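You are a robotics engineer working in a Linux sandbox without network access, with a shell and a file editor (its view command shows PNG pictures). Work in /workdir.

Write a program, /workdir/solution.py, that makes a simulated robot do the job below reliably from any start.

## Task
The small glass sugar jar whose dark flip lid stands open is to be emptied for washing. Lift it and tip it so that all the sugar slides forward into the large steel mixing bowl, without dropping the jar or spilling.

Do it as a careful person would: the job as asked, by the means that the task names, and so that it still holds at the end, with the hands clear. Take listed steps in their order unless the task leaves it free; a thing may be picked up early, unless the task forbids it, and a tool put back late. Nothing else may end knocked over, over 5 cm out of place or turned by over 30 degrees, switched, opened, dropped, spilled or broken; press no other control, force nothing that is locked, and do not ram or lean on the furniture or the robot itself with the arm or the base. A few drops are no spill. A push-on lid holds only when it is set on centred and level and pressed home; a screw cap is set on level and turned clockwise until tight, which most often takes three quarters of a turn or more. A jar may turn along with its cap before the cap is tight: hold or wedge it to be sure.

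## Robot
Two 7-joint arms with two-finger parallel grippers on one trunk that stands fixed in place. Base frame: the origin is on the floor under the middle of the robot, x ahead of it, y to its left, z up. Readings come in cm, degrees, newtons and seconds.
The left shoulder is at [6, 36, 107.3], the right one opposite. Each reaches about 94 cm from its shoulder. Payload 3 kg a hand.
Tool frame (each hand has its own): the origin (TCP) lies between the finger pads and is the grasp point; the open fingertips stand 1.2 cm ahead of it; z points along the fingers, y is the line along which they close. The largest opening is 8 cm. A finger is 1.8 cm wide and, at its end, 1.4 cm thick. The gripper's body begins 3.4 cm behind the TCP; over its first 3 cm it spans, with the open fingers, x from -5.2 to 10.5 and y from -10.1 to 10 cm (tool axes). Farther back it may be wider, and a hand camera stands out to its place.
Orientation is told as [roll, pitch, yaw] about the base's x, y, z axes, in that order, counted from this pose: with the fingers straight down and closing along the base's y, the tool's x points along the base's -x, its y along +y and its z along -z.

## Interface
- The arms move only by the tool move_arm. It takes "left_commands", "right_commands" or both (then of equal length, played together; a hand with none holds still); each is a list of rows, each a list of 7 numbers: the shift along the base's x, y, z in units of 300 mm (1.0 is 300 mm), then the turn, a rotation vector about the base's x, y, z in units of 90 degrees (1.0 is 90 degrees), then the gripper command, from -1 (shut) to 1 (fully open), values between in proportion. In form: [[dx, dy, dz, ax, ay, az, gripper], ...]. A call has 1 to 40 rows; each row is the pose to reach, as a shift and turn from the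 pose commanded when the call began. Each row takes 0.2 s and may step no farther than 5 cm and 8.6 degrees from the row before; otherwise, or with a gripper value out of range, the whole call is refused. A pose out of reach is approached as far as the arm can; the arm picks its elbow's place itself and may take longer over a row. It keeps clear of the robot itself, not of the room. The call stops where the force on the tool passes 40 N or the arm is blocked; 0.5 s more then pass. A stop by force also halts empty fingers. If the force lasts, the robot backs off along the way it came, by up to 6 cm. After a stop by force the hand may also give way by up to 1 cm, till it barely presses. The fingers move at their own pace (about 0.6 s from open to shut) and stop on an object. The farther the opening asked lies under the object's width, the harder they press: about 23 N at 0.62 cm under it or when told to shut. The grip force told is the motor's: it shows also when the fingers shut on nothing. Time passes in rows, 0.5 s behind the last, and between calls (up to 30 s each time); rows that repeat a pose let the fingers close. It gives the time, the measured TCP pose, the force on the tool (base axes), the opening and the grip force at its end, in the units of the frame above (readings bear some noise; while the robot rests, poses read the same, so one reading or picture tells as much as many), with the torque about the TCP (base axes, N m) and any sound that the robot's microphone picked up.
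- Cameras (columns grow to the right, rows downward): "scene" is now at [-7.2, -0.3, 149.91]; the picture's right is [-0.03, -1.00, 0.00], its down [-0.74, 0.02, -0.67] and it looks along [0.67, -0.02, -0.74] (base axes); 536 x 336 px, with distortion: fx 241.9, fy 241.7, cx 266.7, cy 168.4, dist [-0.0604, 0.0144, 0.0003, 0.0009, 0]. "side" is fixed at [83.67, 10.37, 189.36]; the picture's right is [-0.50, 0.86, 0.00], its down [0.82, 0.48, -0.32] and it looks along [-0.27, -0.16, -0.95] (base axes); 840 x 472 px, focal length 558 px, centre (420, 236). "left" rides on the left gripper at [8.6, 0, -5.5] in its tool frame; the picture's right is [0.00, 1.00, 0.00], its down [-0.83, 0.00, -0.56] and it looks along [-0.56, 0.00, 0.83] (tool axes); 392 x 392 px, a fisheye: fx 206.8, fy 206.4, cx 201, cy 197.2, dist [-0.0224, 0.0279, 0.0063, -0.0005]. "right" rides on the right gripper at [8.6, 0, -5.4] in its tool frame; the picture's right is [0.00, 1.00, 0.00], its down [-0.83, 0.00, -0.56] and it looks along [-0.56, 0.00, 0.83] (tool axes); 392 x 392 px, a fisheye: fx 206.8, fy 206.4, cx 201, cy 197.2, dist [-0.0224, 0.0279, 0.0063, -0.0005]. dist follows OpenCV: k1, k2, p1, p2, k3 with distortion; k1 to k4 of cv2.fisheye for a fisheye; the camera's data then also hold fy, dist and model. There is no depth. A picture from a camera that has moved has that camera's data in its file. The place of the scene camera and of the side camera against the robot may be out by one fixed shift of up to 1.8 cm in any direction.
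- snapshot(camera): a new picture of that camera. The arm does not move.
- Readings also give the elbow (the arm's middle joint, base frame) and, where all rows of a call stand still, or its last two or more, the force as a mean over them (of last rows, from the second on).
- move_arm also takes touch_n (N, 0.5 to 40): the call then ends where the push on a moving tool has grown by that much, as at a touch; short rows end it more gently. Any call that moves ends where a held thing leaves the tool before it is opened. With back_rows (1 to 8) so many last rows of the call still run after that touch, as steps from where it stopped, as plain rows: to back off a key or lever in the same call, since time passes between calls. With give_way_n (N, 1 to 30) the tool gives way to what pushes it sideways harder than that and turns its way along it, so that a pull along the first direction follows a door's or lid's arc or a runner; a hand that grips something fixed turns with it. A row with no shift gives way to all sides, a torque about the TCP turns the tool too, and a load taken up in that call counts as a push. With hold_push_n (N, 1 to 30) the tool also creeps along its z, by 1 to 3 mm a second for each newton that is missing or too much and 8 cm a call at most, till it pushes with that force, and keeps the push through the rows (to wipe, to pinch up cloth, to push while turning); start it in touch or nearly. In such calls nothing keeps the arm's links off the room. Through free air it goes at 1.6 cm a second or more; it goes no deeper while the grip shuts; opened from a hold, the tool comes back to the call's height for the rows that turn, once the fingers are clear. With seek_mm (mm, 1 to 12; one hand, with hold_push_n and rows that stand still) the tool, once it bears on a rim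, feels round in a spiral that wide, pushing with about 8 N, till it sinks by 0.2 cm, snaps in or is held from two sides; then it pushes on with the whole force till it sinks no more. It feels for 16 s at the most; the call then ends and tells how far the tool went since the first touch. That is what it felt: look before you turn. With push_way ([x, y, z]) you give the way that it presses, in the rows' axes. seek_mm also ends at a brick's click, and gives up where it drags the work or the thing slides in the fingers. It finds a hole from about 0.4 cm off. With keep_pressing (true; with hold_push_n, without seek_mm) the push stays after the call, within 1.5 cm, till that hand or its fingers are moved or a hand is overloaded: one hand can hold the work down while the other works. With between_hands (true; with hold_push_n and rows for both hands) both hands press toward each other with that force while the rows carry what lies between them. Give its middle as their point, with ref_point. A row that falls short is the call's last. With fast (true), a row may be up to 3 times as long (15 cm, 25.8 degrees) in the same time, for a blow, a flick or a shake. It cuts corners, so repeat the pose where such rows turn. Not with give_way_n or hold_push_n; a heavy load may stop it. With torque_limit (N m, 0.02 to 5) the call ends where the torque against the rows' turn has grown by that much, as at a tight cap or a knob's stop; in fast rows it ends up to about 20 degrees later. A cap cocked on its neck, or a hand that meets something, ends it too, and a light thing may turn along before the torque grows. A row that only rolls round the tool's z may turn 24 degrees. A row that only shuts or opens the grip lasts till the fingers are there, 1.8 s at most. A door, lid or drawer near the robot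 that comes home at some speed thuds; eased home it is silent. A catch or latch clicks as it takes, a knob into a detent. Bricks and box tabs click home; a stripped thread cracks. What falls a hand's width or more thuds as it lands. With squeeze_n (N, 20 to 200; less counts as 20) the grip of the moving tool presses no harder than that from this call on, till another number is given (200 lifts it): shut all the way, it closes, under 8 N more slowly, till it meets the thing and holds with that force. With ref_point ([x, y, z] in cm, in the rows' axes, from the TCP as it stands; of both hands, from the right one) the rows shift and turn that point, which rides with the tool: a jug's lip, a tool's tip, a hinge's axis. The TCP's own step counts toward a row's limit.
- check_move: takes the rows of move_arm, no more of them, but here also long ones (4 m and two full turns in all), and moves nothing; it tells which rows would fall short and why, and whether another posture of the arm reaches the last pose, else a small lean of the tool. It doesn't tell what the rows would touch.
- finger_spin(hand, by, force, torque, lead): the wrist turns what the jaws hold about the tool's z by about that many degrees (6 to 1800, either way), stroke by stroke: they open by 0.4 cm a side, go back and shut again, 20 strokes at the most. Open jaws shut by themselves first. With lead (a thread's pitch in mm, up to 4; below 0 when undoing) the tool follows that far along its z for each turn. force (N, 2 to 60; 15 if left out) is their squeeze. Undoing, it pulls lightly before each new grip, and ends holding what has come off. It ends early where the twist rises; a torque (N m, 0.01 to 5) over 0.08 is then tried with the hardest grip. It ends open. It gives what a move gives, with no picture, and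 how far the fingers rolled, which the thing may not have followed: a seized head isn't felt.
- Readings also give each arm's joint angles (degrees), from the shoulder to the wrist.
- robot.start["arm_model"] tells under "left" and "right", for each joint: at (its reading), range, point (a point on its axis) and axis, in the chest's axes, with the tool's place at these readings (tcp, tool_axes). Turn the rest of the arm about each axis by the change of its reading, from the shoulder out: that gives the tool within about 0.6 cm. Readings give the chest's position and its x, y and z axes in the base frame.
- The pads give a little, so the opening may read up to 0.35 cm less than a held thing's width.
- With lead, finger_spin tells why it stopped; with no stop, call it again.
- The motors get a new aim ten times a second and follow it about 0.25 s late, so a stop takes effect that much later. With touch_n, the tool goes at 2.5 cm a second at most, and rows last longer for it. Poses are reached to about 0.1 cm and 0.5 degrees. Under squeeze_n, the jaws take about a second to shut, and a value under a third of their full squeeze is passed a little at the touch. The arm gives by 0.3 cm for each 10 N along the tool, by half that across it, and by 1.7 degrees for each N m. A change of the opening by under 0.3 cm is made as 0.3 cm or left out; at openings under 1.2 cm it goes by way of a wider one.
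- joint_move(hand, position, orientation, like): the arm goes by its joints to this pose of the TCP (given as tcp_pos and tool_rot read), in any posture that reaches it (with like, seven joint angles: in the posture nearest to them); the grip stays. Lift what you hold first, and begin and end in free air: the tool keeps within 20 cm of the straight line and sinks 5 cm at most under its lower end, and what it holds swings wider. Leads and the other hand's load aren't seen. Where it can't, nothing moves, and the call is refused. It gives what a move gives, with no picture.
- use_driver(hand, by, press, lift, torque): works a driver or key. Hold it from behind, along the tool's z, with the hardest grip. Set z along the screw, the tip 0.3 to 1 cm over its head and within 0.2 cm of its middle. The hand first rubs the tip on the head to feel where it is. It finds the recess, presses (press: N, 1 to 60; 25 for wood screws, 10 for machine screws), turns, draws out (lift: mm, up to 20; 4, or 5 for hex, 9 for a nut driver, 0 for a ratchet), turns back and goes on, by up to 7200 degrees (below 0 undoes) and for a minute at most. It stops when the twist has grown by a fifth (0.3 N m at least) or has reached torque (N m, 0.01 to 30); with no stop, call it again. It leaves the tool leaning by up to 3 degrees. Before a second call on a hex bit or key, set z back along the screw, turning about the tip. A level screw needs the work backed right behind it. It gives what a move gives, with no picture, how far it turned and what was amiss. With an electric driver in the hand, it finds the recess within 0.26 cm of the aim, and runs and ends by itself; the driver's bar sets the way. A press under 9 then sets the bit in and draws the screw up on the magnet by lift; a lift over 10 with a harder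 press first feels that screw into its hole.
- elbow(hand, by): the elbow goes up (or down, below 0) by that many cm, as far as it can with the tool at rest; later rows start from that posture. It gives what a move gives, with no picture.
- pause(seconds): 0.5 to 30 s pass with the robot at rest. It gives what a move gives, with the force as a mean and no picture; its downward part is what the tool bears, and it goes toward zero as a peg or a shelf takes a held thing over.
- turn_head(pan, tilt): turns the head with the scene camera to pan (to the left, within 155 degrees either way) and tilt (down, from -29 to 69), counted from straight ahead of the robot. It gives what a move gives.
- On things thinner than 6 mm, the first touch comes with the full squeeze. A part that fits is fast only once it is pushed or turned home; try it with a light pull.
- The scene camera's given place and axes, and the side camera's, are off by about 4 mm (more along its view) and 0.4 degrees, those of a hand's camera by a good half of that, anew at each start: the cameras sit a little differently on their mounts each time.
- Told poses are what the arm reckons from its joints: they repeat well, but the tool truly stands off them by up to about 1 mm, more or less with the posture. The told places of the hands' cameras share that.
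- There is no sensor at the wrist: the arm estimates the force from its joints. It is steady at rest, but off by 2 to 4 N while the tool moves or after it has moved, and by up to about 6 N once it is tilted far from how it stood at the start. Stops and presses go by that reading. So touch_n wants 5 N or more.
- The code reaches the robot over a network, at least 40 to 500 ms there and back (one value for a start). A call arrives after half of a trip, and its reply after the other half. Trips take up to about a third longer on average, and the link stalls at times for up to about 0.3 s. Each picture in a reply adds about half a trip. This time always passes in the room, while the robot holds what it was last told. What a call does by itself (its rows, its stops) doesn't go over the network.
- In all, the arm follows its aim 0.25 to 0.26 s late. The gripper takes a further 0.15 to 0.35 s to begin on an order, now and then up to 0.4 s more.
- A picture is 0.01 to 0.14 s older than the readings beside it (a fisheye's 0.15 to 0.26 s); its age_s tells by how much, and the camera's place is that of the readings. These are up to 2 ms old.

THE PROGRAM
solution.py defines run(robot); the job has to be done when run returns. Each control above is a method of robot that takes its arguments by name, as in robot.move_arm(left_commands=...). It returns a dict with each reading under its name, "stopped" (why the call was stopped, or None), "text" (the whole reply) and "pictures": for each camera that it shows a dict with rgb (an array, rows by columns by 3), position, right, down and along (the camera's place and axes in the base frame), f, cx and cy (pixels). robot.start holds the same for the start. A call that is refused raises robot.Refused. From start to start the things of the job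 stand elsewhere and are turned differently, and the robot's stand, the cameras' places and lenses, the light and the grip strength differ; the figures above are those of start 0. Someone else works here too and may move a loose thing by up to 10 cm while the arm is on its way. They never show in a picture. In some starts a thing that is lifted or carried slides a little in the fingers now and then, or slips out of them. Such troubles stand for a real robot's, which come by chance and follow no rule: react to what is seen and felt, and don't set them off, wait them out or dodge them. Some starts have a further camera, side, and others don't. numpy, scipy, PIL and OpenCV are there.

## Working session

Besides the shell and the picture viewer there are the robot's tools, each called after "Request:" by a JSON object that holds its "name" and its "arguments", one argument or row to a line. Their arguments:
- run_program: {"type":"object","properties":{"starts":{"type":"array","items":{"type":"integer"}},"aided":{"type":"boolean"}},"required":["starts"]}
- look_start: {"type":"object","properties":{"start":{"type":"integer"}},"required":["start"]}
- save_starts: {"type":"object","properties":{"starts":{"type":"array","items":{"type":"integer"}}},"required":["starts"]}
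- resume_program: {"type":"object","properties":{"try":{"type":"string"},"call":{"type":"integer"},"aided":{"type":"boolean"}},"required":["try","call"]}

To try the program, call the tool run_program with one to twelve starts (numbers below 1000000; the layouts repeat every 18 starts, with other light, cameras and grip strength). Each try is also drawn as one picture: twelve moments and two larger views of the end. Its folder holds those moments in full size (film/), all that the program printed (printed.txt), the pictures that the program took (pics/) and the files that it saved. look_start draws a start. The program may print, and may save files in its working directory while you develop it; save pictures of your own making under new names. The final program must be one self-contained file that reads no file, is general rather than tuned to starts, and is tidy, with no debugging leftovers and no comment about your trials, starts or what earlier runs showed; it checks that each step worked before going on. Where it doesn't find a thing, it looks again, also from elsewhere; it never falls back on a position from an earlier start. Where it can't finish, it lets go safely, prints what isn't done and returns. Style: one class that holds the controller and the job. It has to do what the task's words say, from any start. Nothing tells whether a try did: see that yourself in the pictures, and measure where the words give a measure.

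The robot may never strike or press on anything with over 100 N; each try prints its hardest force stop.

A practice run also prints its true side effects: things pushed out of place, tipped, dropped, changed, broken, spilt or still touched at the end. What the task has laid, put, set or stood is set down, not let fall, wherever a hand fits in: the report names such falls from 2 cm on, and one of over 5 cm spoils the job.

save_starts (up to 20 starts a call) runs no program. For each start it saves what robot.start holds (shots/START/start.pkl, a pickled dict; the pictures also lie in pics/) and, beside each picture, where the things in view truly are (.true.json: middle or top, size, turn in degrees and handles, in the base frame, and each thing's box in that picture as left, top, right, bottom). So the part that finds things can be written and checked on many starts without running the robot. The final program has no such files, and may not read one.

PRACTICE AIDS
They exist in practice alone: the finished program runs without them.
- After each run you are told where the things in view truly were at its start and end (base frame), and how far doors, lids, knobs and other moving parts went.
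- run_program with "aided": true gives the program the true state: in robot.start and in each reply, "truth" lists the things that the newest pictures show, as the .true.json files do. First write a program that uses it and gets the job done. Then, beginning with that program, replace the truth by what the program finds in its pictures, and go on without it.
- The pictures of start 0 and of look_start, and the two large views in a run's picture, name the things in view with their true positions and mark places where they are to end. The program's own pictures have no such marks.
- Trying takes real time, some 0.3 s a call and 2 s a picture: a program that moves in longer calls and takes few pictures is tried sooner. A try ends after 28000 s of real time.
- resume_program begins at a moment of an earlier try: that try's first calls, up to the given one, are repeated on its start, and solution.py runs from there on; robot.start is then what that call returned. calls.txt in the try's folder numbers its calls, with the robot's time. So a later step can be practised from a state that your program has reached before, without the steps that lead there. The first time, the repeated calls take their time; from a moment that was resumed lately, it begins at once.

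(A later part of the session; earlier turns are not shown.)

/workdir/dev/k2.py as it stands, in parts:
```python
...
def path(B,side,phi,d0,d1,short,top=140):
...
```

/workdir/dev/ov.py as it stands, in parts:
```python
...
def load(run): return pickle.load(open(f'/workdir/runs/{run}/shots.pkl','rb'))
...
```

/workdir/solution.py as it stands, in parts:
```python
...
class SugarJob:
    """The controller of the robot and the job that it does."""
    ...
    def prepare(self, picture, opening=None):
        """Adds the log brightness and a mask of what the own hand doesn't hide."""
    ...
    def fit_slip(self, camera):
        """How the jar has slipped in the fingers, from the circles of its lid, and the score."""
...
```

View /tmp/m.png

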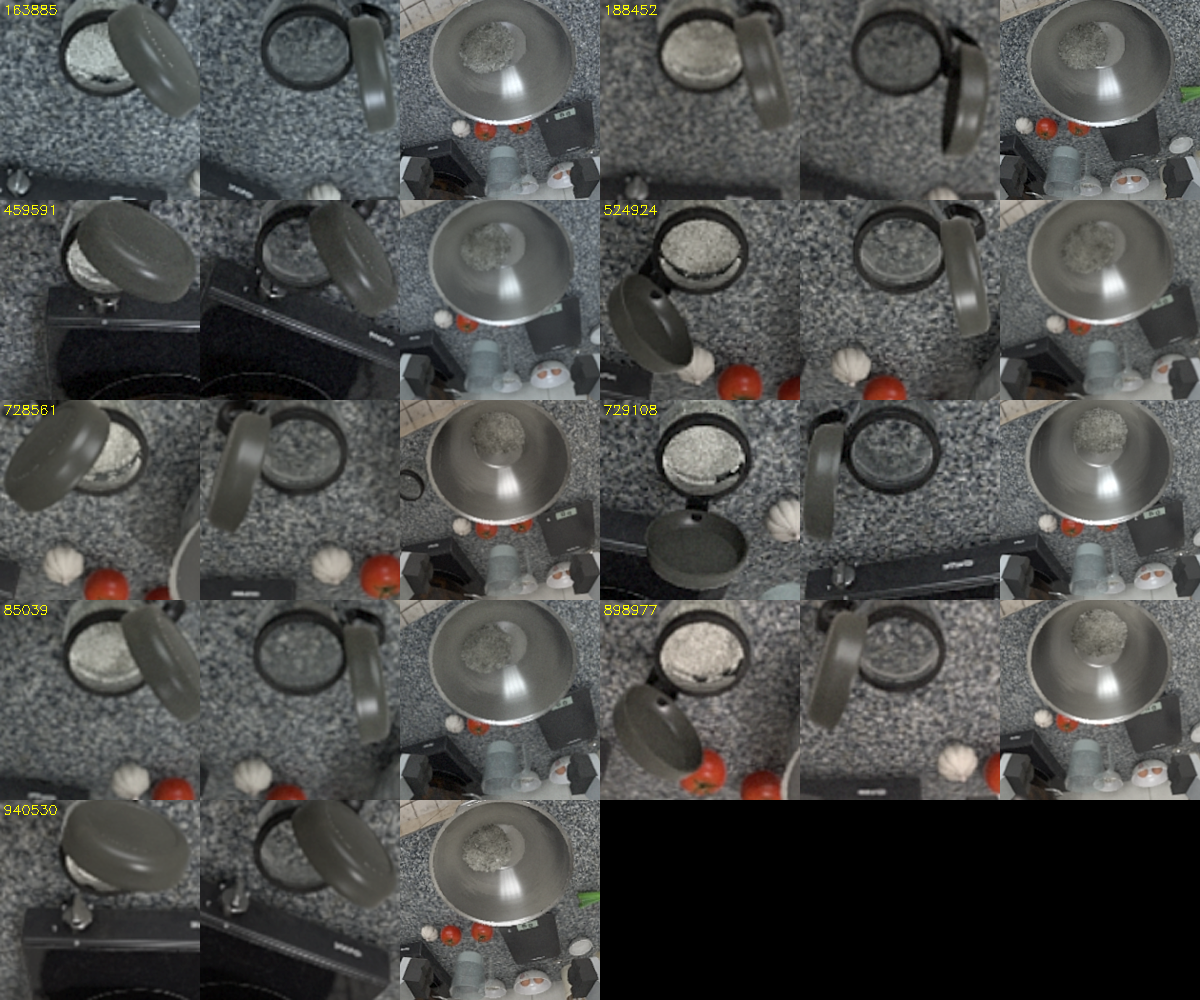

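View /workdir/runs/020_start163885/film.png

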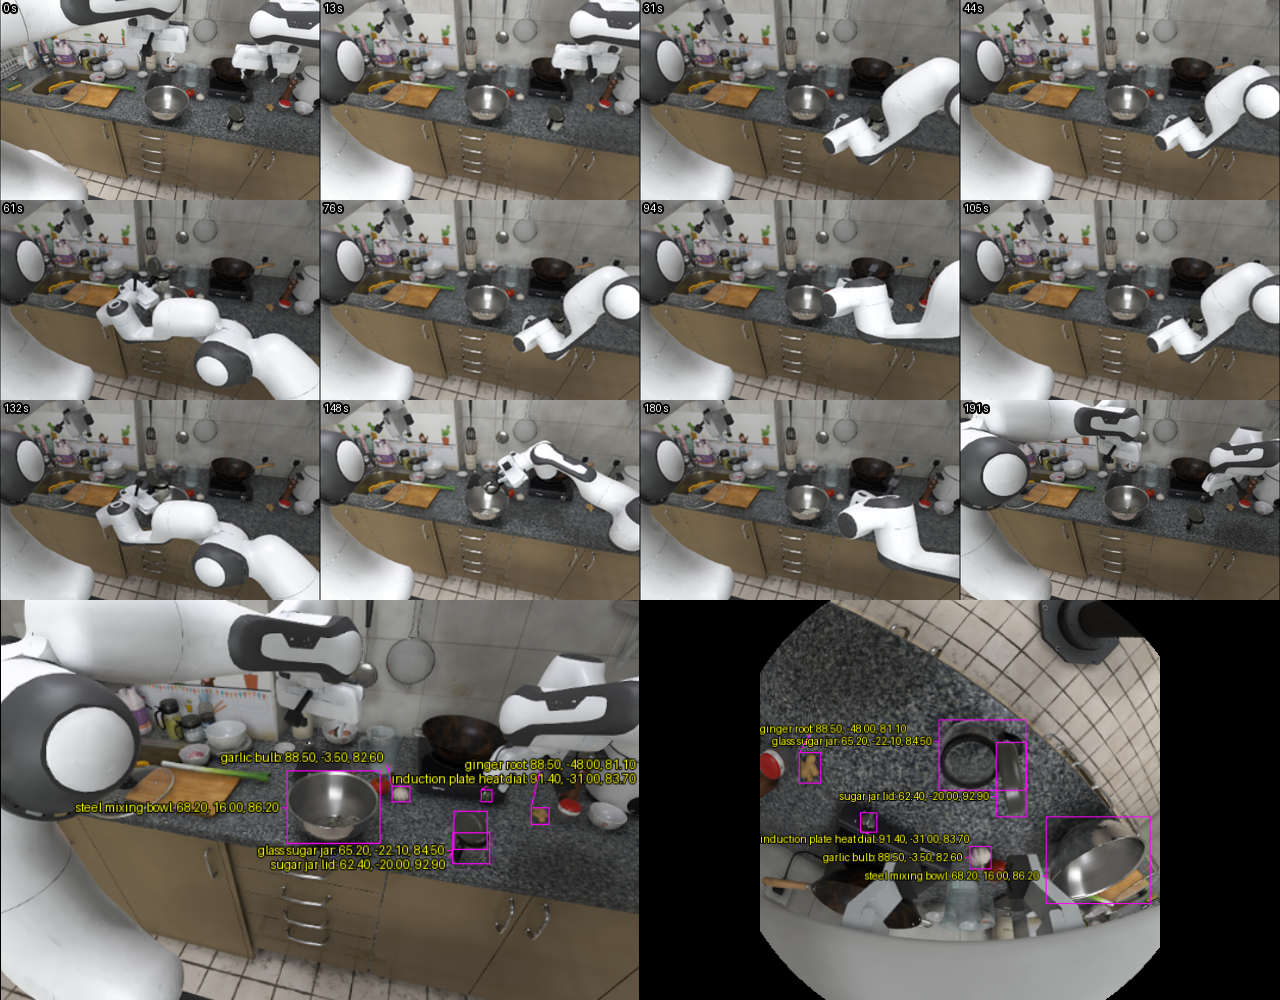

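```bash
cd /workdir; ls runs/020_start163885/pics | tr '\n' ' '; echo; grep -n "def " solution.py | sed -n 1,200p
```

```text
000_left.json 000_left.png 000_right.json 000_right.png 000_scene.json 000_scene.png 000_side.json 000_side.png 004_left.json 004_left.png 008_left.json 008_left.png 011_right.json 011_right.png 012_left.json 012_left.png 018_left.json 018_left.png 020_right.json 020_right.png 022_left.json 022_left.png 023_right.json 023_right.png 026_left.json 026_left.png 027_right.json 027_right.png 029_left.json 029_left.png 030_right.json 030_right.png 038_right.json 038_right.png 041_right.json 041_right.png 042_left.json 042_left.png 044_right.json 044_right.png 045_left.json 045_left.png 050_right.json 050_right.png 053_right.json 053_right.png 065_right.json 065_right.png 066_left.json 066_left.png 072_left.json 072_left.png 073_right.json 073_right.png 076_left.json 076_left.png 077_right.json 077_right.png 079_left.json 079_left.png 080_right.json 080_right.png 083_left.json 083_left.png 084_right.json 084_right.png 091_right.json 091_right.png 094_right.json 094_right.png 095_left.json 095_left.png 097_right.json 097_right.png 098_left.json 098_left.png 102_right.json 102_right.png 103_left.json 103_left.png 105_right.json 105_right.png 106_left.json 106_left.png 109_right.json 109_right.png 112_right.json 112_right.png 116_right.json 116_right.png 118_right.json 118_right.png 129_right.json 129_right.png 133_left.json 133_left.png 
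60:    def __init__(self, robot):
83:    def way(angle):
88:    def bearing(vector):
92:    def wrap(angle):
96:    def turn(vector):
101:    def twist(to, start):
106:    def ring(radius, height, count=28):
111:    def box(xs, ys, zs):
114:    def axes(self, heading, pitch, camera_up=False):
120:    def heading(self, axes):
124:    def jar_pose(self, place):
127:    def on_lid(self, points):
131:    def in_hand(self, slip):
136:    def jar_shape(self):
156:    def project(camera, points):
177:    def fill(canvas, pixels, tone):
181:    def prepare(self, picture, opening=None):
205:    def read(camera, layer, pixels):
211:    def sample(self, camera, layer, points):
214:    def trace(self, camera, loop):
222:    def grid(area, height, cell, margin=0):
229:    def slopes(grey, blur, floor=None):
238:    def draw_jar(self, pose, eye, to_pixels, size, content):
254:    def jar_edges(self, pose, eye, to_pixels, size, blur):
258:    def jar_scores(self, camera, area, cell=0.35, yaws=20):
269:        def on_plane(points):
293:    def jar_candidates(self, cameras, area, count=3):
310:    def jar_matcher(self, camera, pose, size=200):
323:        def to_pixels(points):
326:        def score(trial, blur):
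333:    def climb(score, start, steps, sizes):
351:    def fit_jar(self, cameras, place, free_turn=True, free_height=False):
361:        def score(trial, blur):
371:    def fit_slip(self, camera):
379:        def edge(loop, layer):
385:        def score(slip, layer="fine"):
396:    def rim_score(self, camera, middle):
406:    def rim_candidates(self, cameras, area, height, cell=0.4, count=4):
427:    def fit_bowl(self, cameras, area, free_height=False):
429:        def score(middle):
439:    def whiteness(self, camera):
451:    def graininess(self, camera):
460:    def call(self, control, **arguments):
466:    def measured(self, hand):
470:    def opening(self, hand):
473:    def joints(self, hand):
476:    def look(self, name):
480:    def read_arm(self, hand):
492:    def forward(self, hand, joints):
501:    def solve(self, hand, poses, joints):
529:    def outward(self, hand, point):
533:    def posture(self, hand, point, template):
538:    def rows(self, hand, poses):
549:    def in_reach(self, hand, poses):
552:    def arrived(self, hand, pose):
560:    def move(self, hand, *poses, step=2.5, angle=5.0, rest=0, **options):
578:    def shifted(self, hand, shift):
581:    def set_gap(self, hand, gap):
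585:    def above(self, hand, pose):
590:    def down_posture(self, hand, pose):
598:    def travel(self, hand, pose, posture):
617:    def around(point, reach):
620:    def note_height(self, source, height):
625:    def view_from(self, hand, target, heading, views):
635:    def overviews(self):
643:    def survey(self, first=()):
660:    def look_into_bowl(self):
668:    def watch_bowl(self):
673:    def find_bowl(self, camera=None, free_height=False):
685:    def best_jar(self, camera, expected_yaw):
692:    def inspect_jar(self, swing=0):
710:    def jar_stays(self):
723:    def all_stays(self):
726:    def room_on_counter(self):
753:    def is_clear(self, poses):
764:    def off_bowl(self, pose):
775:    def handle_path(self, place, skew):
783:    def plan_handle_grip(self, place, skews):
797:    def pinch_path(self, place, side, lean=0):
804:    def turn_path(self, side, lean, spot, angle):
811:    def plan_turn(self, lean):
840:    def tool_for(self, jar):
846:    def pour_pose(self, tilt, slant, short):
863:    def plan_pour(self):
875:    def gripping(self, width):
878:    def feel_down(self, pose):
885:    def let_go(self, gap):
891:    def turn_jar(self, leans):
916:    def holds_jar(self):
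926:    def enter_handle(self, skew):
942:    def take_handle(self, skew, posture):
960:    def carry(self, *poses, step=1.8, angle=4.0):
965:    def tilt(self):
970:    def tip(self, plan, goal, angle=5.0):
976:    def tip_out(self, plan):
984:    def empty_over_bowl(self):
1004:    def put_back(self, home, first_slip):
1023:    def pour(self):
1036:    def empty_jar(self):
1051:    def looks_empty(self):
1057:    def work(self):
1076:    def run(self):
1084:def run(robot):
```

```bash
cd /workdir; sed -n 760,1085p solution.py
```

```text
        rows, columns = np.clip(cells, 0, np.array(from_things.shape) - 1).T
        return (np.all(np.hypot(by_bowl[:, 0], by_bowl[:, 1]) > BOWL_RADIUS + 1.3)
                and np.all(from_things[rows, columns] >= 1))

    def off_bowl(self, pose):
        """The pose of the hand with the upright jar, shifted off a bowl that stands too near."""
        jar = pose[0] + pose[1] @ self.in_hand(np.zeros(3))[0]
        points = np.vstack([self.hand_points @ pose[1].T + pose[0], jar + self.ring(5, 0)])
        points = points[points[:, 2] < self.bowl[2] + 2, :2] - self.bowl[:2]
        away = self.way(self.bearing(jar - self.bowl))
        for shift in range(15):
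            if np.linalg.norm(points + shift * away[:2], axis=1).min() > BOWL_RADIUS + 1:
                break
        return pose[0] + shift * away, pose[1]

    def handle_path(self, place, skew):
        """Poses that lead to the handle: four to look from, one just behind it, one on it."""
        position, axes = self.jar_pose(place)
        grip, back = position + axes @ HANDLE_POINT, self.way(place[3] + skew)
        tool = self.axes(place[3] + skew + 180, HANDLE_PITCH, camera_up=True)
        return [(grip + away * back + up * UP, tool)
                for away, up in ((12, 28), (13, 9), (8.5, 6), (4.5, 2.5), (4.5, 0), (0, 0))]

    def plan_handle_grip(self, place, skews):
        """(skew, posture) for taking the handle with the wrist in front of the jar, or None."""
        for skew in skews:
            path = self.handle_path(place, skew)
            if abs(self.wrap(place[3] + skew)) < 100 or not self.is_clear(path):
                continue
            lifted = path[-1][0] + LIFT_HEIGHT * UP, path[-1][1]
            for template in HAND_LEVEL:
                start = self.posture(self.hand, place, template)
                postures = self.solve(self.hand, path + [lifted], start)
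                if postures and all(abs(joints[4]) > 50 and joints[5] > 15 for joints in postures):
                    return skew, postures[0]
        return None

    def pinch_path(self, place, side, lean=0):
        """Poses that lead to one side of the collar, leaning off the lid and, by lean, outward."""
        tool = self.turn(self.way(place[3]) * -side * lean) @ self.axes(place[3], PINCH_PITCH)
        grip = place[:3] + PINCH_RADIUS * self.way(place[3] + 90 * side) + PINCH_HEIGHT * UP
        return [(grip - away * tool[:, 2] + up * UP, tool)
                for away, up in ((11, 4), (4, 0), (0, 0))]

    def turn_path(self, side, lean, spot, angle):
        """Poses that slide the pinched jar, just off the counter, to the spot and turn it there."""
        yaws = self.jar[3] + np.linspace(0, angle, int(abs(angle) / 10) + 2)
        poses = [self.pinch_path(self.jar, side, lean)[-1]]
        poses += [self.pinch_path(np.r_[spot, yaw], side)[-1] for yaw in yaws]
        return [(position + 0.8 * UP, axes) for position, axes in poses]

    def plan_turn(self, lean):
        """(side, lean, spot, angle, posture) that leaves the handle within reach, or None."""
        plane, from_edge, from_things = (a[::4, ::4] for a in self.room)
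        cost = (np.linalg.norm(plane - self.jar[:3], axis=2) + 6 * np.maximum(0, 16 - from_things)
                + 6 * np.maximum(0, 10 - from_edge))
        usable = (from_edge >= 8) & (from_things >= 13.5)
        spots = plane[usable][np.argsort(cost[usable])]
        starts = {}
        for side in (-1, 1):
            path = self.pinch_path(self.jar, side, lean)
            postures = self.solve(self.hand, path, self.down_posture(self.hand, path[0]))
            if postures and self.is_clear(path):
                starts[side] = postures
        if not starts:
            return None
        off_lines = (45, -45, 60, -60, 30, -30)
        for spot, off_line, sense in itertools.product(spots[:60], off_lines, (1, -1)):
            goal = np.r_[spot, self.wrap(self.outward(self.hand, spot) + 180 + off_line)]
            angle = sense * ((sense * (goal[3] - self.jar[3])) % 360)
            if abs(angle) > 200:
                continue
            for side, postures in starts.items():
                path = self.turn_path(side, lean, spot, angle) + self.pinch_path(goal, side)[1::-1]
                if (self.is_clear(path)
                        and self.solve(self.hand, path[1::2] + path[-1:], postures[-1])
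                        and self.plan_handle_grip(goal, (0,))):
                    return side, lean, spot, angle, postures[0]
        return None

    def tool_for(self, jar):
        """The tool's pose that puts the held jar at this pose."""
        position, axes = self.in_hand(self.slip)
        tool = jar[1] @ axes.T
        return jar[0] - tool @ position, tool

    def pour_pose(self, tilt, slant, short):
        """The tool's pose with the jar tipped over its lip, which lies short of the bowl's middle.

        The jar turns about the line from the shoulder to the bowl. The lip lies
        slant degrees round from the front of the jar, which lengthens the reach.
        """
        side = np.sign(slant)
        outward = self.outward(self.hand, self.bowl)
        toward = outward + 90 * side
        axes = self.turn(self.way(toward + 90) * tilt) @ self.turn(UP * (toward - slant + 180))
        lip = self.bowl - short * self.way(outward) - 1.5 * self.way(toward)
        foot = lip - axes @ (MOUTH_RADIUS * self.way(180 + slant) + MOUTH_HEIGHT * UP)
        position, tool = self.tool_for((foot, axes))
        lowest = min((self.jar_points @ axes[2]).min() + foot[2],
                     (self.hand_points @ tool[2]).min() + position[2])
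        return position + (self.bowl[2] + 2.8 - lowest) * UP, tool

    def plan_pour(self):
        """(slant, short) of the most forward pour that the arm reaches with some reserve."""
        side = np.sign(self.joints(self.hand)[4]) * self.arms[self.hand]["axis"][0][2]
        for slant, short in POURS:
            path = [self.pour_pose(tilt, side * slant, short - 1.5)
                    for tilt in np.linspace(0, FULL_TILT, 16)]
            if self.in_reach(self.hand, path):
                return side * slant, short
        return None

    # --------------------------------------------------------------------- job

    def gripping(self, width):
        return width[0] < self.opening(self.hand) < width[1]

    def feel_down(self, pose):
        """Lowers the held jar to a little under this pose, or till the counter bears it."""
        for _ in range(2):
            self.move(self.hand, (pose[0] - 0.8 * UP, pose[1]), step=0.3, touch_n=7)
            if self.aim[self.hand][0][2] < pose[0][2] + 0.4:
                return

    def let_go(self, gap):
        """Opens the fingers and draws them straight back off the jar."""
        self.set_gap(self.hand, gap)
        position, axes = self.aim[self.hand]
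        self.move(self.hand, (position - 8 * axes[:, 2], axes), step=1.5)

    def turn_jar(self, leans):
        """Pinches the collar and turns the jar till its handle can be taken."""
        hand, plan = self.hand, next(filter(None, map(self.plan_turn, leans)), None)
        if plan is None:
            raise RuntimeError("neither the handle nor the collar of the jar can be reached")
        side, lean, spot, angle, posture = plan
        self.gap[hand] = 3.0
        if not (self.travel(hand, self.pinch_path(self.jar, side, lean)[0], posture)
                and self.all_stays()
                and self.move(hand, self.pinch_path(self.jar, side, lean)[1]) and self.all_stays()):
            return
        _, near, pinch = self.pinch_path(self.jar, side, lean)
        if self.move(hand, near) and self.move(hand, pinch, step=0.6, touch_n=8):
            self.set_gap(hand, 0.0)
        if self.gripping(PINCH_WIDTH):
            lift, shift, *turn = self.turn_path(side, lean, spot, angle)
            if self.move(hand, lift, step=0.4) and self.move(hand, shift, step=1.5, angle=3.0):
                self.move(hand, *turn)
            position, axes = self.aim[hand]
            if self.gripping(PINCH_WIDTH):
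                self.feel_down((np.r_[position[:2], pinch[0][2]], axes))
            middle = position - PINCH_RADIUS * self.way(self.heading(axes) + 90 * side)
            self.jar = np.r_[middle[:2], self.counter, self.heading(axes)]
        self.let_go(3.0)

    def holds_jar(self):
        """Measures how the jar sits in the fingers and tells whether it is held well."""
        if not self.gripping(ANY_WIDTH):
            return False
        slip, score = self.fit_slip(self.look(self.hand))
        if score < LID_SEEN:
            return False
        self.slip = slip
        return self.gripping(HANDLE_WIDTH) and slip[0] < MOST_NOD

    def enter_handle(self, skew):
        """Brings the open fingers round the handle, higher if the hand meets the counter."""
        hand = self.hand
        entry, (grip, axes) = self.handle_path(self.jar, skew)[-2:]
        back = self.way(self.jar[3] + skew)
        if not self.move(hand, entry, (grip + 1.2 * back, axes), step=0.45, touch_n=8):
            self.move(hand, self.shifted(hand, 0.7 * UP))
            grip[2] = self.aim[hand][0][2]
            if (grip[2] > self.counter + HANDLE_POINT[2] + 1.6
                    or not self.move(hand, (grip + 1.2 * back, axes), step=0.5, touch_n=10)):
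                return False
        self.set_gap(hand, 2.3)
        if not self.move(hand, (grip - HANDLE_PUSH * back, axes), step=0.3, touch_n=7):
            self.move(hand, self.shifted(hand, 0.15 * back))
        return True

    def take_handle(self, skew, posture):
        """Takes the jar by its handle and tells whether it is in the fingers."""
        hand = self.hand
        self.gap[hand] = 4.5
        if not self.travel(hand, self.handle_path(self.jar, skew)[0], posture):
            return False
        for stage, step in enumerate((2.5, 2.5, 2.0, 1.5)):
            pose = self.handle_path(self.jar, skew)[stage]
            if not (self.move(hand, pose, step=step) and self.all_stays()):
                return False
        if self.enter_handle(skew):
            self.set_gap(hand, 0.0)
            self.slip = np.array([0.0, 0.0, -skew])
            if self.holds_jar():
                return True
        self.let_go(4.5)
        return False

    def carry(self, *poses, step=1.8, angle=4.0):
        """Moves the held jar and tells whether it got there, still well held."""
        arrived = self.move(self.hand, *poses, step=step, angle=angle)
        return self.holds_jar() and arrived

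    def tilt(self):
        """How far the held jar is tipped."""
        axes = self.aim[self.hand][1] @ self.in_hand(self.slip)[1]
        return np.degrees(np.arccos(np.clip(axes[2, 2], -1, 1)))

    def tip(self, plan, goal, angle=5.0):
        """Tips the held jar over the bowl, from the tilt that it has to the goal."""
        tilts = np.linspace(self.tilt(), goal, int(abs(goal - self.tilt()) / angle) + 2)[1:]
        poses = [self.pour_pose(tilt, *plan) for tilt in tilts]
        return self.carry(*poses, step=2.5, angle=angle + 1)

    def tip_out(self, plan):
        """Tips the jar on slowly and waits till the sugar has run out."""
        held = self.tip(plan, 80, angle=3.0) and self.tip(plan, FULL_TILT, angle=2.5)
        if held and self.tilt() < FULL_TILT - 4:
            self.tip(plan, FULL_TILT, angle=2.5)
        self.call("pause", seconds=2.0)
        self.emptied = self.tilt() > FULL_TILT - 20

    def empty_over_bowl(self):
        """Brings the held jar over the bowl, wherever that stands, empties it and rights it."""
        for _ in range(4):
            self.find_bowl()
            plan = self.plan_pour()
            if plan is None:
                raise RuntimeError("the bowl is out of reach")
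            if not self.carry(self.pour_pose(0, *plan)):
                return
            if self.find_bowl() > 1.5:
                continue
            try:
                if not self.tip(plan, 40):
                    return
                if self.find_bowl() < 2:
                    self.tip_out(plan)
                    return
            finally:
                self.tip(plan, 0)

    def put_back(self, home, first_slip):
        """Stands the jar where it was taken from, toe first if it nods, and lets go of it."""
        hand = self.hand
        position, axes = self.off_bowl(home)
        if self.aim[hand][0][2] > position[2] + 6 and self.gripping(ANY_WIDTH):
            self.carry((position + LIFT_HEIGHT * UP, axes))
        if self.gripping(ANY_WIDTH):
            nod, sag = np.maximum(self.slip - first_slip, 0)[:2]
            jar_axes = self.turn(UP * self.bearing(-axes[:, 2]))
            toe = np.array([-FOOT_RADIUS, 0, 0]) - HANDLE_POINT
            arc = [(position + jar_axes @ (toe - self.turn([0, -part, 0]) @ (toe - sag * UP)), axes)
                   for part in np.linspace(nod, 0, 5)]
            if self.aim[hand][0][2] > arc[0][0][2] + 1.5:
                self.move(hand, (arc[0][0] + 1.5 * UP, axes), step=1.5, angle=4.0)
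            self.move(hand, *arc, step=0.4, touch_n=12)
            if self.gripping(ANY_WIDTH):
                self.feel_down(arc[-1])
        self.let_go(4.5)

    def pour(self):
        """Lifts the held jar, empties it into the bowl and puts it back."""
        position, axes = self.aim[self.hand]
        home = position - HANDLE_PUSH * self.way(self.bearing(axes[:, 2])), axes
        first_slip = self.slip
        try:
            if self.carry((home[0] + 2 * UP, home[1]), step=0.5):
                self.find_bowl()
                if self.carry((self.off_bowl(home)[0] + LIFT_HEIGHT * UP, home[1]), step=1.5):
                    self.empty_over_bowl()
        finally:
            self.put_back(home, first_slip)

    def empty_jar(self):
        """Takes the jar and pours it out; after a hitch, looks afresh and tries another angle."""
        for attempt in range(10):
            self.find_bowl()
            self.room = self.room_on_counter()
            plan = self.plan_handle_grip(self.jar, np.roll(SKEWS, -(attempt // 2)))
            if plan is None:
                self.turn_jar(np.roll(LEANS, -(attempt // 2)))
            elif self.take_handle(*plan):
                self.pour()
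            if self.emptied:
                return
            self.inspect_jar(SWINGS[attempt % len(SWINGS)])
        raise RuntimeError("the jar could not be taken and emptied")

    def looks_empty(self):
        """Looks past the lid into the jar, which has to stand on the counter again."""
        lid_side = np.sign(self.wrap(self.jar[3] - self.outward(self.hand, self.jar) - 180))
        self.inspect_jar(-lid_side * max(SWINGS))
        return self.whiteness(self.jar_view) < SUGAR_WHITENESS

    def work(self):
        start = self.robot.start["pictures"]
        cameras = [self.prepare(start[hand], self.opening(hand)) for hand in ("right", "left")]
        self.survey([cameras + [self.prepare(start["scene"])]])
        if self.jar[1] > self.bowl[1]:
            self.hand, self.watcher = "left", "right"
        bare_grain = self.graininess(self.look_into_bowl())
        self.watch_bowl()
        self.inspect_jar()
        for _ in range(2):
            self.empty_jar()
            if self.looks_empty():
                break
            self.emptied = False
        else:
            raise RuntimeError("some sugar is still to be seen in the jar")
        if self.graininess(self.look_into_bowl()) < SUGAR_GRAIN * bare_grain:
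            raise RuntimeError("the jar is empty, but no sugar is to be seen in the bowl")

    def run(self):
        try:
            self.work()
            print("Done: the sugar is in the bowl and the empty jar stands on the counter.")
        except (RuntimeError, self.robot.Refused) as reason:
            print("Not done:", reason)


def run(robot):
    SugarJob(robot).run()
```

```bash
cd /workdir; for d in runs/019_* runs/020_*; do echo "$d $(wc -l < $d/calls.txt) check_moves=$(grep -c check_move $d/calls.txt) pauses=$(grep -c pause $d/calls.txt)"; done
```

```text
runs/019_start15648 68 check_moves=4 pauses=1
runs/019_start214957 64 check_moves=1 pauses=1
runs/019_start255848 88 check_moves=3 pauses=1
runs/019_start294309 65 check_moves=2 pauses=1
runs/019_start329885 65 check_moves=1 pauses=1
runs/019_start481660 68 check_moves=3 pauses=1
runs/019_start677218 66 check_moves=2 pauses=1
runs/019_start862709 88 check_moves=3 pauses=1
runs/019_start903458 87 check_moves=2 pauses=1
runs/020_start163885 107 check_moves=2 pauses=1
runs/020_start188452 67 check_moves=4 pauses=1
runs/020_start459591 67 check_moves=3 pauses=1
runs/020_start524924 86 check_moves=1 pauses=1
runs/020_start728561 65 check_moves=2 pauses=1
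runs/020_start729108 88 check_moves=2 pauses=1
runs/020_start85039 64 check_moves=1 pauses=1
runs/020_start898977 87 check_moves=2 pauses=1
runs/020_start940530 65 check_moves=2 pauses=1
```

```bash
cd /workdir; python3 - <<'E'
import cv2, numpy as np
d='runs/020_start163885/pics/'
names=['038_right','041_right','044_right','050_right','053_right','065_right','091_right','097_right','102_right','105_right','109_right','112_right']
ims=[]
for n in names:
    im=cv2.imread(d+n+'.png'); im=cv2.resize(im,(330,330))
    cv2.putText(im,n,(4,14),0,0.5,(0,255,255),1)
    ims.append(im)
cv2.imwrite('/tmp/r.png',np.vstack([np.hstack(ims[i:i+4]) for i in (0,4,8)]))
E
sed -n 1,135p solution.py; sed -n 368,395p solution.py; cat runs/020_start163885/pics/050_right.json; ls runs/020_start163885
```

```text
"""Empties the glass sugar jar into the steel mixing bowl.

Lengths are in cm and angles in degrees, in the base frame. A pose is a pair
(position, axes). The jar's place is (x, y, z, yaw): the middle of its foot and
the way its handle points. The bowl's place is the middle of its rim.
"""
import itertools

import cv2
import numpy as np
from scipy.spatial.transform import Rotation

UP = np.array([0.0, 0.0, 1.0])

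# The robot. Postures are rough joint angles from which the arm's solver starts.
TOOL_DOWN = np.diag([-1.0, 1.0, -1.0])
CAMERA_IN_TOOL = np.array([8.6, 0.0, -5.4])
CAMERA_LEAN = 34.0
JOINT_MARGIN, LEAST_ELBOW_BEND = 7.0, 36.0
HAND_DOWN = (0, 25, 0, 95, 0, 65, 0)
HAND_LEVEL = ((5, 30, -15, 110, 120, 60, 35), (-5, 30, 15, 110, -120, 60, -35),
              (35, 45, -50, 110, 150, 70, 25), (-35, 45, 50, 110, -150, 70, -25))

# The things.
COUNTER_GUESS = 80.0
SEARCH_AREA = (52.0, 104.0, -58.0, 58.0)
TRAVEL_HEIGHT, ROOM_CELL = 32.0, 0.5
BOWL_RADIUS, BOWL_HEIGHT = 12.8, 12.0
FOOT_RADIUS, COLLAR_RADIUS, MOUTH_RADIUS, MOUTH_HEIGHT = 3.6, 4.1, 3.45, 7.75
LID_MIDDLE, LID_ANGLE = np.array([3.78, 0.0, 13.0]), 85.0

# The grips, in the jar's own frame. The handle is held by its inner bar with the
# fingertips against the glass, so that the jar can't pivot between the pads.
HANDLE_POINT, HANDLE_PITCH, HANDLE_PUSH = np.array([5.5, 0.0, 4.7]), 15.0, 0.8
PINCH_RADIUS, PINCH_HEIGHT, PINCH_PITCH = 3.8, 7.6, 65.0
HANDLE_WIDTH, PINCH_WIDTH, ANY_WIDTH = (0.9, 2.1), (0.4, 1.6), (0.25, 7.5)

# Angles to choose from: of the way to the handle, of the pinch, of the look at the jar.
SKEWS, LEANS, SWINGS = (0, 8, -8, 15, -15), (0, 12, 24), (0, 25, -25)

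# The pour. Its choices, best first, are (slant, short) as pour_pose takes them.
LIFT_HEIGHT, MOST_NOD, FULL_TILT = BOWL_HEIGHT + 4, 30.0, 150.0
POURS = ((15, 3), (25, 3), (35, 3), (45, 3), (45, 5), (55, 5), (70, 5), (70, 7))

# Views for a hand's camera, best first: (pitch of the tool, elevation of the camera, distance).
WIDE_VIEWS = ((80, 58, 56), (70, 52, 56))
JAR_VIEWS = ((85, 60, 28), (75, 55, 28), (65, 48, 29), (55, 42, 30), (45, 35, 36))
BOWL_VIEWS = ((85, 62, 34), (72, 56, 34), (60, 50, 36), (50, 45, 42))
WATCH_VIEWS = ((76, 42, 58), (72, 36, 58), (65, 32, 56), (60, 32, 50))

# Grey tones of the jar's model, and the least scores that count as seen.
GLASS, FULL, DARK, LID, COUNTER = 80, 135, 22, 55, 85
JAR_SEEN, JAR_STAYS, LID_SEEN, BOWL_SEEN = 0.48, 0.4, 0.6, 0.36
SUGAR_WHITENESS, SUGAR_GRAIN = 0.25, 1.3


class SugarJob:
    """The controller of the robot and the job that it does."""

    def __init__(self, robot):
        self.robot, self.reading = robot, robot.start
        self.arms = {hand: self.read_arm(hand) for hand in ("left", "right")}
        self.aim = {hand: self.measured(hand) for hand in self.arms}
        self.gap = {hand: 8.0 for hand in self.arms}
        self.hand, self.watcher = "right", "left"
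        self.counter, self.heights = COUNTER_GUESS, {}
        self.jar = self.bowl = None
        self.slip = np.zeros(3)
        self.wide_views, self.jar_view, self.room = [], None, None
        self.emptied = False
        shape = self.jar_shape()
        parts = [shape["body"], shape["collar"], *shape["mouth"], shape["lid"], *shape["handle"]]
        self.jar_points = np.vstack(parts)
        self.jar_splits = np.cumsum([len(part) for part in parts])[:-1]
        self.hand_points = np.vstack([
            self.box((-5.2, 4), np.linspace(-10.1, 10.1, 7), (-3.4, -7, -11)),
            self.box((7, 11), (-3, 3), (-3.4, -8.5)),
            *(self.ring(6.5, z, 8) for z in (-15, -20, -25, -30))])

    # ---------------------------------------------------------------- geometry

    @staticmethod
    def way(angle):
        """The level unit vector at this compass angle."""
        return np.array([np.cos(np.radians(angle)), np.sin(np.radians(angle)), 0.0])

    @staticmethod
    def bearing(vector):
        return float(np.degrees(np.arctan2(vector[1], vector[0])))

    @staticmethod
    def wrap(angle):
        return (angle + 180.0) % 360.0 - 180.0

    @staticmethod
    def turn(vector):
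        """The rotation matrix of a rotation vector in degrees."""
        return cv2.Rodrigues(np.radians(np.asarray(vector, float)))[0]

    @staticmethod
    def twist(to, start):
        """The rotation vector, in degrees, between two sets of axes."""
        return Rotation.from_matrix(to @ start.T).as_rotvec(degrees=True)

    @staticmethod
    def ring(radius, height, count=28):
        angles = np.linspace(0, 2 * np.pi, count, endpoint=False)
        return np.c_[radius * np.cos(angles), radius * np.sin(angles), np.full(count, height)]

    @staticmethod
    def box(xs, ys, zs):
        return np.array([(x, y, z) for x in xs for y in ys for z in zs], float)

    def axes(self, heading, pitch, camera_up=False):
        """Tool axes with the fingers pointing to heading, pitch below the level."""
        z = self.way(heading) * np.cos(np.radians(pitch)) - UP * np.sin(np.radians(pitch))
        y = self.way(heading + (-90 if camera_up else 90))
        return np.column_stack([np.cross(y, z), y, z])

    def heading(self, axes):
        """The compass angle of a tool that points down or forward with its camera below."""
        return self.bearing(np.cross(axes[:, 1], UP))

    def jar_pose(self, place):
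        return np.array(place[:3], float), self.turn(UP * place[3])

    def on_lid(self, points):
        """Points given in the frame of the open lid, in the jar's frame."""
        return points @ self.turn([0, LID_ANGLE, 0]).T + LID_MIDDLE

    def in_hand(self, slip):
        """The jar's pose in the tool's frame after a slip of (nod, slide down, swing)."""
        axes = self.axes(180, HANDLE_PITCH, camera_up=True).T @ self.turn([0, -slip[0], slip[2]])
        return -axes @ (HANDLE_POINT + slip[1] * UP), axes

        place[3] = self.wrap(place[3])
        return place, top

    def fit_slip(self, camera):
        """How the jar has slipped in the fingers, from the circles of its lid, and the score."""
        tool = self.measured(self.hand)
        circles = ((0.8, self.on_lid(self.ring(3.9, 1.7, 72))),
                   (0.55, self.on_lid(self.ring(2.92, 1.88, 48))))
        camera = dict(camera, coarse=self.slopes(camera["grey"], 4.0, 0.04),
                      fine=self.slopes(camera["grey"], 1.5, 0.04))

        def edge(loop, layer):
            pixels, normals = self.trace(camera, loop @ tool[1].T + tool[0])
            slope, seen = (self.read(camera, name, pixels[None])[0] for name in (layer, "clear"))
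            across, along = ((slope * way).sum(1) for way in (normals, normals[:, ::-1] * (1, -1)))
            return float(np.dot(abs(across) - abs(along), seen) / max(seen.sum(), 24))

        def score(slip, layer="fine"):
            position, axes = self.in_hand(slip)
            return sum(weight * edge(loop @ axes.T + position, layer) for weight, loop in circles)

        nods, slides, swings = np.r_[-6:12:1.5, 12:60:3], np.arange(-1, 3.1, 0.5), range(-20, 21, 5)
        slips = itertools.product(nods, slides, swings)
        slips = [self.slip] + sorted(slips, key=lambda slip: -score(slip, "coarse"))[:6]
        steps = [(3, 0, 0), (0, 0.6, 0), (0, 0, 6), (3, 0.6, 0)]
        return max((self.climb(score, slip, steps, (0.4, 0.2, 0.1)) for slip in slips),
                   key=lambda fit: fit[1])

{"position": [51.94, 24.91, 114.94], "right": [-0.6047, -0.7964, -0.0081], "down": [-0.2892, 0.229, -0.9295], "along": [0.7421, -0.5597, -0.3687], "f": 206.8, "cx": 201.0, "cy": 197.2, "fy": 206.4, "dist": [-0.0224, 0.0279, 0.0063, -0.0005], "model": "fisheye", "age_s": 0.215}calls.txt
film
film.png
pics
printed.txt
solution.py
```

View /tmp/r.png

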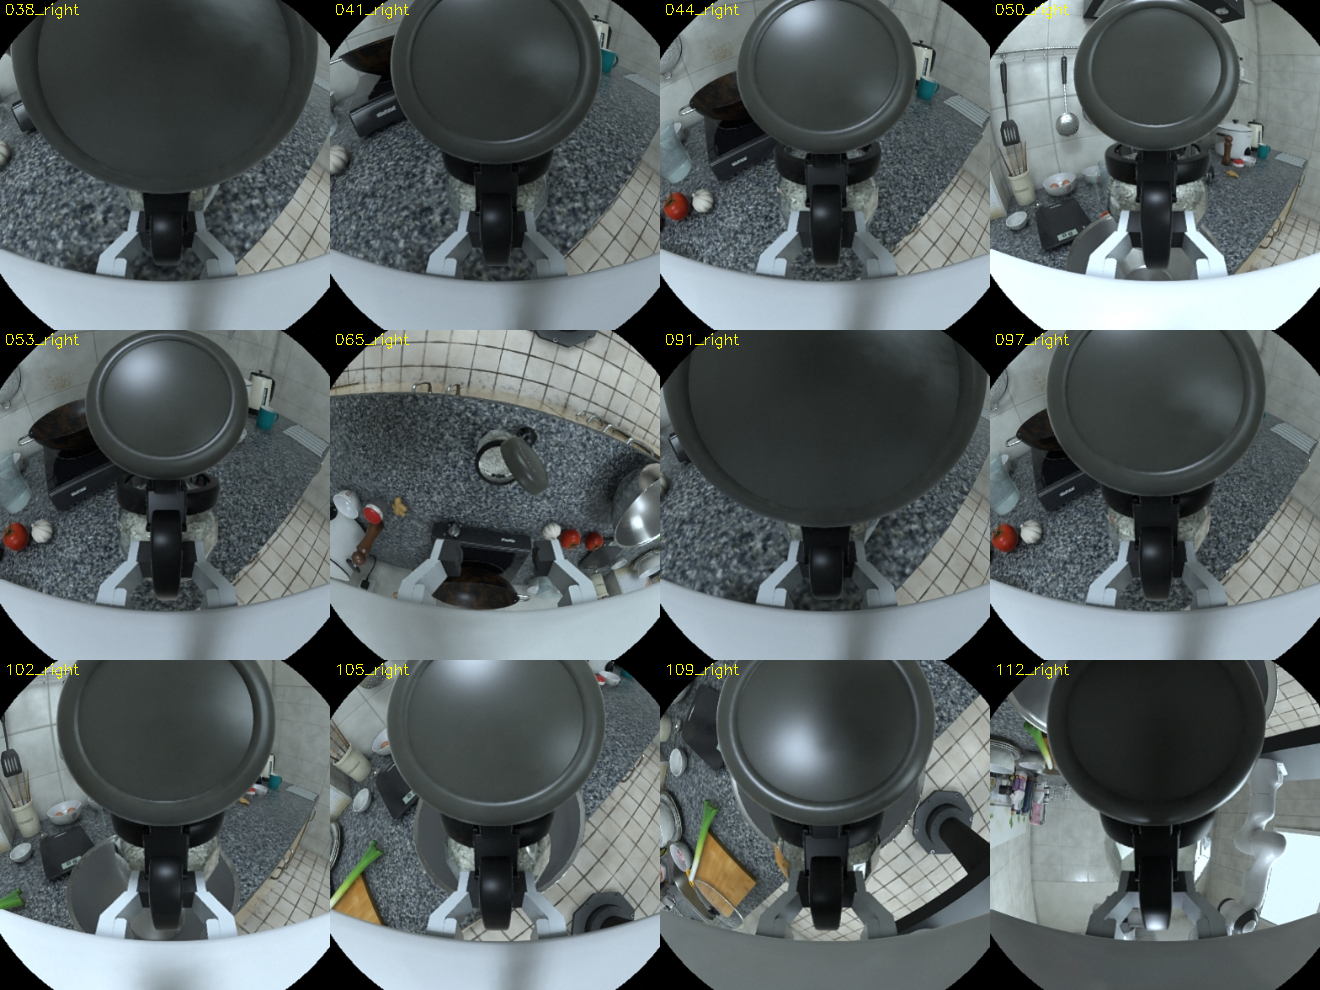

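```bash
cd /workdir; sed -n 176,204p solution.py; sed -n 458,479p solution.py; cat > /tmp/nod.py <<'E'
import sys, glob, json, os, numpy as np
from PIL import Image
from multiprocessing import Pool
sys.path.insert(0,'/workdir')
sys.dont_write_bytecode=True
import solution as S, pickle
class R: pass
def one(d):
    r=R(); r.start=pickle.load(open(sorted(glob.glob('/workdir/shots/*/start.pkl'))[0],'rb'))
    J=S.SugarJob(r); out=[]
    C=np.column_stack([[0,1,0],[-0.829,0,-0.559],[-0.559,0,0.829]])
    for f in sorted(glob.glob(d+'/pics/*_right.png')+glob.glob(d+'/pics/*_left.png')):
        p=json.load(open(f[:-4]+'.json')); p['rgb']=np.array(Image.open(f).convert('RGB'))
        A=np.column_stack([p['right'],p['down'],p['along']])@C.T
        pos=np.array(p['position'])-A@S.CAMERA_IN_TOOL
        g=p['rgb'][30:110,150:250].astype(float).mean(2)
        if np.abs(np.diff(g,axis=1)).mean()>2.5: continue
        J.measured=lambda hand:(pos,A)
        slip,sc=J.fit_slip(J.prepare(p,1.5))
        if sc>=S.LID_SEEN:
            J.slip=slip; out.append((os.path.basename(f)[:3],round(float(slip[0]),1)))
    return d,out
if __name__=='__main__':
    with Pool(6) as P:
        for d,o in P.map(one,sorted(glob.glob('/workdir/runs/019_*')+glob.glob('/workdir/runs/020_*'))):
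            print(os.path.basename(d),'max',max([x[1] for x in o] or [None]),[x[1] for x in o])
E
python3 /tmp/nod.py; md5sum solution.py
```

```text
    @staticmethod
    def fill(canvas, pixels, tone):
        hull = cv2.convexHull(np.clip(pixels, -2000, 4000).astype(np.float32))
        cv2.fillConvexPoly(canvas, np.round(hull * 16).astype(np.int32), tone, cv2.LINE_8, 4)

    def prepare(self, picture, opening=None):
        """Adds the log brightness and a mask of what the own hand doesn't hide."""
        camera = dict(picture)
        camera["position"] = np.asarray(picture["position"], float)
        camera["grey"] = np.log(picture["rgb"].astype(np.float32).mean(2) + 12)
        clear = np.ones(camera["grey"].shape, np.uint8)
        if opening is not None:
            rows, columns = np.indices(clear.shape)
            clear[np.hypot(columns - camera["cx"], rows - camera["cy"]) > 1.04 * camera["f"]] = 0
            sin, cos = np.sin(np.radians(CAMERA_LEAN)), np.cos(np.radians(CAMERA_LEAN))
            own = dict(camera, position=CAMERA_IN_TOOL, right=(0, 1, 0),
                       down=(-cos, 0, -sin), along=(-sin, 0, cos))
            for y in range(-12, 12):
                self.fill(clear, self.project(own, self.box((-9, 2.8), (y, y + 1), (-3.4, -6))), 0)
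            for side in (-1, 1):
                tip, knuckle, root = (
                    self.box((-1.1, 1.1), side * (opening / 2 + np.array(span)), (z,))
                    for span, z in (((-0.15, 1.5), 1.35), ((-0.15, 1.7), -1.2), ((0.6, 3.2), -3.4)))
                self.fill(clear, self.project(own, np.vstack([tip, knuckle])), 0)
                self.fill(clear, self.project(own, np.vstack([knuckle, root])), 0)
        camera["clear"] = clear
        return camera

    @staticmethod
    # ------------------------------------------------------------------ motion

    def call(self, control, **arguments):
        reply = getattr(self.robot, control)(**arguments)
        if "right_tcp_pos" in reply:
            self.reading = reply
        return reply

    def measured(self, hand):
        tilt = Rotation.from_euler("xyz", self.reading[hand + "_tool_rot"], degrees=True)
        return np.array(self.reading[hand + "_tcp_pos"]), tilt.as_matrix() @ TOOL_DOWN

    def opening(self, hand):
        return self.reading[hand + "_opening"]

    def joints(self, hand):
        return np.array(self.reading[hand + "_joint angles"])

    def look(self, name):
        picture = self.call("snapshot", camera=name)["pictures"][name]
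        return self.prepare(picture, self.opening(name) if name in self.arms else None)

019_start15648 max 35.4 [35.4, -0.3, -0.3, -0.9, -0.9, -0.9, -0.3, -0.3, -0.6, -0.6]
019_start214957 max 35.1 [35.1, 0.0, 0.3, 0.3, 1.2, 1.5, 0.9, 1.2, 1.5, 1.5]
019_start255848 max 35.4 [35.4, -2.7, -2.7, -2.4, -2.4, -2.4, -2.4, -2.1, -1.8, -2.1]
019_start294309 max 34.2 [34.2, 0.9, 0.9, 0.6, 0.9, 1.8, 1.5, 1.8, 1.8, 1.5]
019_start329885 max 33.0 [33.0, -1.2, -0.9, 0.0, 1.8, 4.5, 4.5, 4.5, 4.8, 4.5]
019_start481660 max 40.8 [40.8, 4.2, 9.9, 16.2, 18.0, 18.0, 18.0, 17.7, 18.0, 18.0]
019_start677218 max 3.3 [3.0, 2.4, 2.7, 3.0, 3.3, 3.0, 3.0, 3.3, 3.3]
019_start862709 max 37.8 [37.8, -0.6, 2.4, 5.7, 6.9, 7.8, 8.1, 8.1, 8.7, 8.4]
019_start903458 max 33.6 [33.6, -1.2, -1.2, -1.2, -1.2, -1.2, -1.2, -0.9, -0.6, -0.9]
020_start163885 max 43.2 [43.2, 4.2, 19.2, 27.9, 32.4, 32.7, 36.0, 2.4, 17.7, 18.0, 17.7, 18.0, 18.0, 18.0, 18.0, 18.3]
020_start188452 max 35.7 [35.7, 3.9, 3.9, 2.7, 3.9, 3.9, 5.1, 4.2, 4.5, 3.3]
020_start459591 max 36.0 [36.0, 1.2, 1.5, 1.2, 1.5, 1.5, 1.8, 1.5, 1.8, 2.1]
020_start524924 max 34.2 [34.2, -0.6, -0.6, -0.6, -0.6, -0.3, -0.3, 0.0, -0.3, 0.0]
020_start728561 max 35.4 [35.4, -1.8, -1.8, -1.8, -1.8, -1.2, -1.5, -1.5, -1.2, -1.5]
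020_start729108 max 37.2 [37.2, 3.6, 3.6, 2.7, 3.6, 3.3, 3.9, 3.6, 3.9, 3.3]
020_start85039 max 32.7 [32.7, 2.1, 2.4, 2.1, 2.1, 2.1, 2.4, 2.4, 2.7, 2.4]
020_start898977 max 38.7 [38.7, 0.9, 0.9, 0.9, 1.5, 2.1, 2.1, 1.8, 1.5, 1.2]
020_start940530 max 34.8 [34.8, -1.2, 0.9, 4.5, 8.1, 9.6, 9.6, 9.9, 9.9, 9.3]
90519e96aec3f92a4eab7f872f1bebb9  solution.py
```

```bash
cd /workdir; python3 - <<'E'
import cv2, glob, numpy as np
rows=[]
for s in ('459591','940530'):
    fs=sorted(glob.glob(f'runs/020_start{s}/pics/*_right.png'))
    pick=fs[5:7]+fs[-4:]
    ims=[]
    for f in pick:
        im=cv2.resize(cv2.imread(f),(392,392)); cv2.putText(im,s+' '+f.split('/')[-1],(4,14),0,0.5,(0,255,255),1); ims.append(im)
    last=cv2.imread(fs[-1])[70:190,140:260]
    ims=[ims[0],ims[1],ims[2],cv2.resize(last,(392,392),interpolation=cv2.INTER_CUBIC)]
    rows.append(np.hstack(ims))
cv2.imwrite('/tmp/q.png',np.vstack(rows))
E
sed -i 's/\[x\[1\] for x in o\])$/o[:3])/' /tmp/nod.py; python3 /tmp/nod.py | cut -c1-110; rm -rf __pycache__
```

```text
019_start15648 max 35.4 [('029', 35.4), ('037', -0.3), ('039', -0.3)]
019_start214957 max 35.1 [('031', 35.1), ('038', 0.0), ('040', 0.3)]
019_start255848 max 35.4 [('057', 35.4), ('064', -2.7), ('066', -2.7)]
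019_start294309 max 34.2 [('030', 34.2), ('037', 0.9), ('039', 0.9)]
019_start329885 max 33.0 [('029', 33.0), ('037', -1.2), ('039', -0.9)]
019_start481660 max 40.8 [('030', 40.8), ('039', 4.2), ('041', 9.9)]
019_start677218 max 3.3 [('037', 3.0), ('039', 2.4), ('043', 2.7)]
019_start862709 max 37.8 [('057', 37.8), ('064', -0.6), ('066', 2.4)]
019_start903458 max 33.6 [('057', 33.6), ('064', -1.2), ('066', -1.2)]
020_start163885 max 43.2 [('030', 43.2), ('038', 4.2), ('041', 19.2)]
020_start188452 max 35.7 [('030', 35.7), ('037', 3.9), ('039', 3.9)]
020_start459591 max 36.0 [('031', 36.0), ('039', 1.2), ('042', 1.5)]
020_start524924 max 34.2 [('059', 34.2), ('065', -0.6), ('068', -0.6)]
020_start728561 max 35.4 [('029', 35.4), ('036', -1.8), ('038', -1.8)]
020_start729108 max 37.2 [('056', 37.2), ('064', 3.6), ('066', 3.6)]
020_start85039 max 32.7 [('029', 32.7), ('036', 2.1), ('038', 2.4)]
020_start898977 max 38.7 [('057', 38.7), ('064', 0.9), ('066', 0.9)]
020_start940530 max 34.8 [('030', 34.8), ('037', -1.2), ('039', 0.9)]
```

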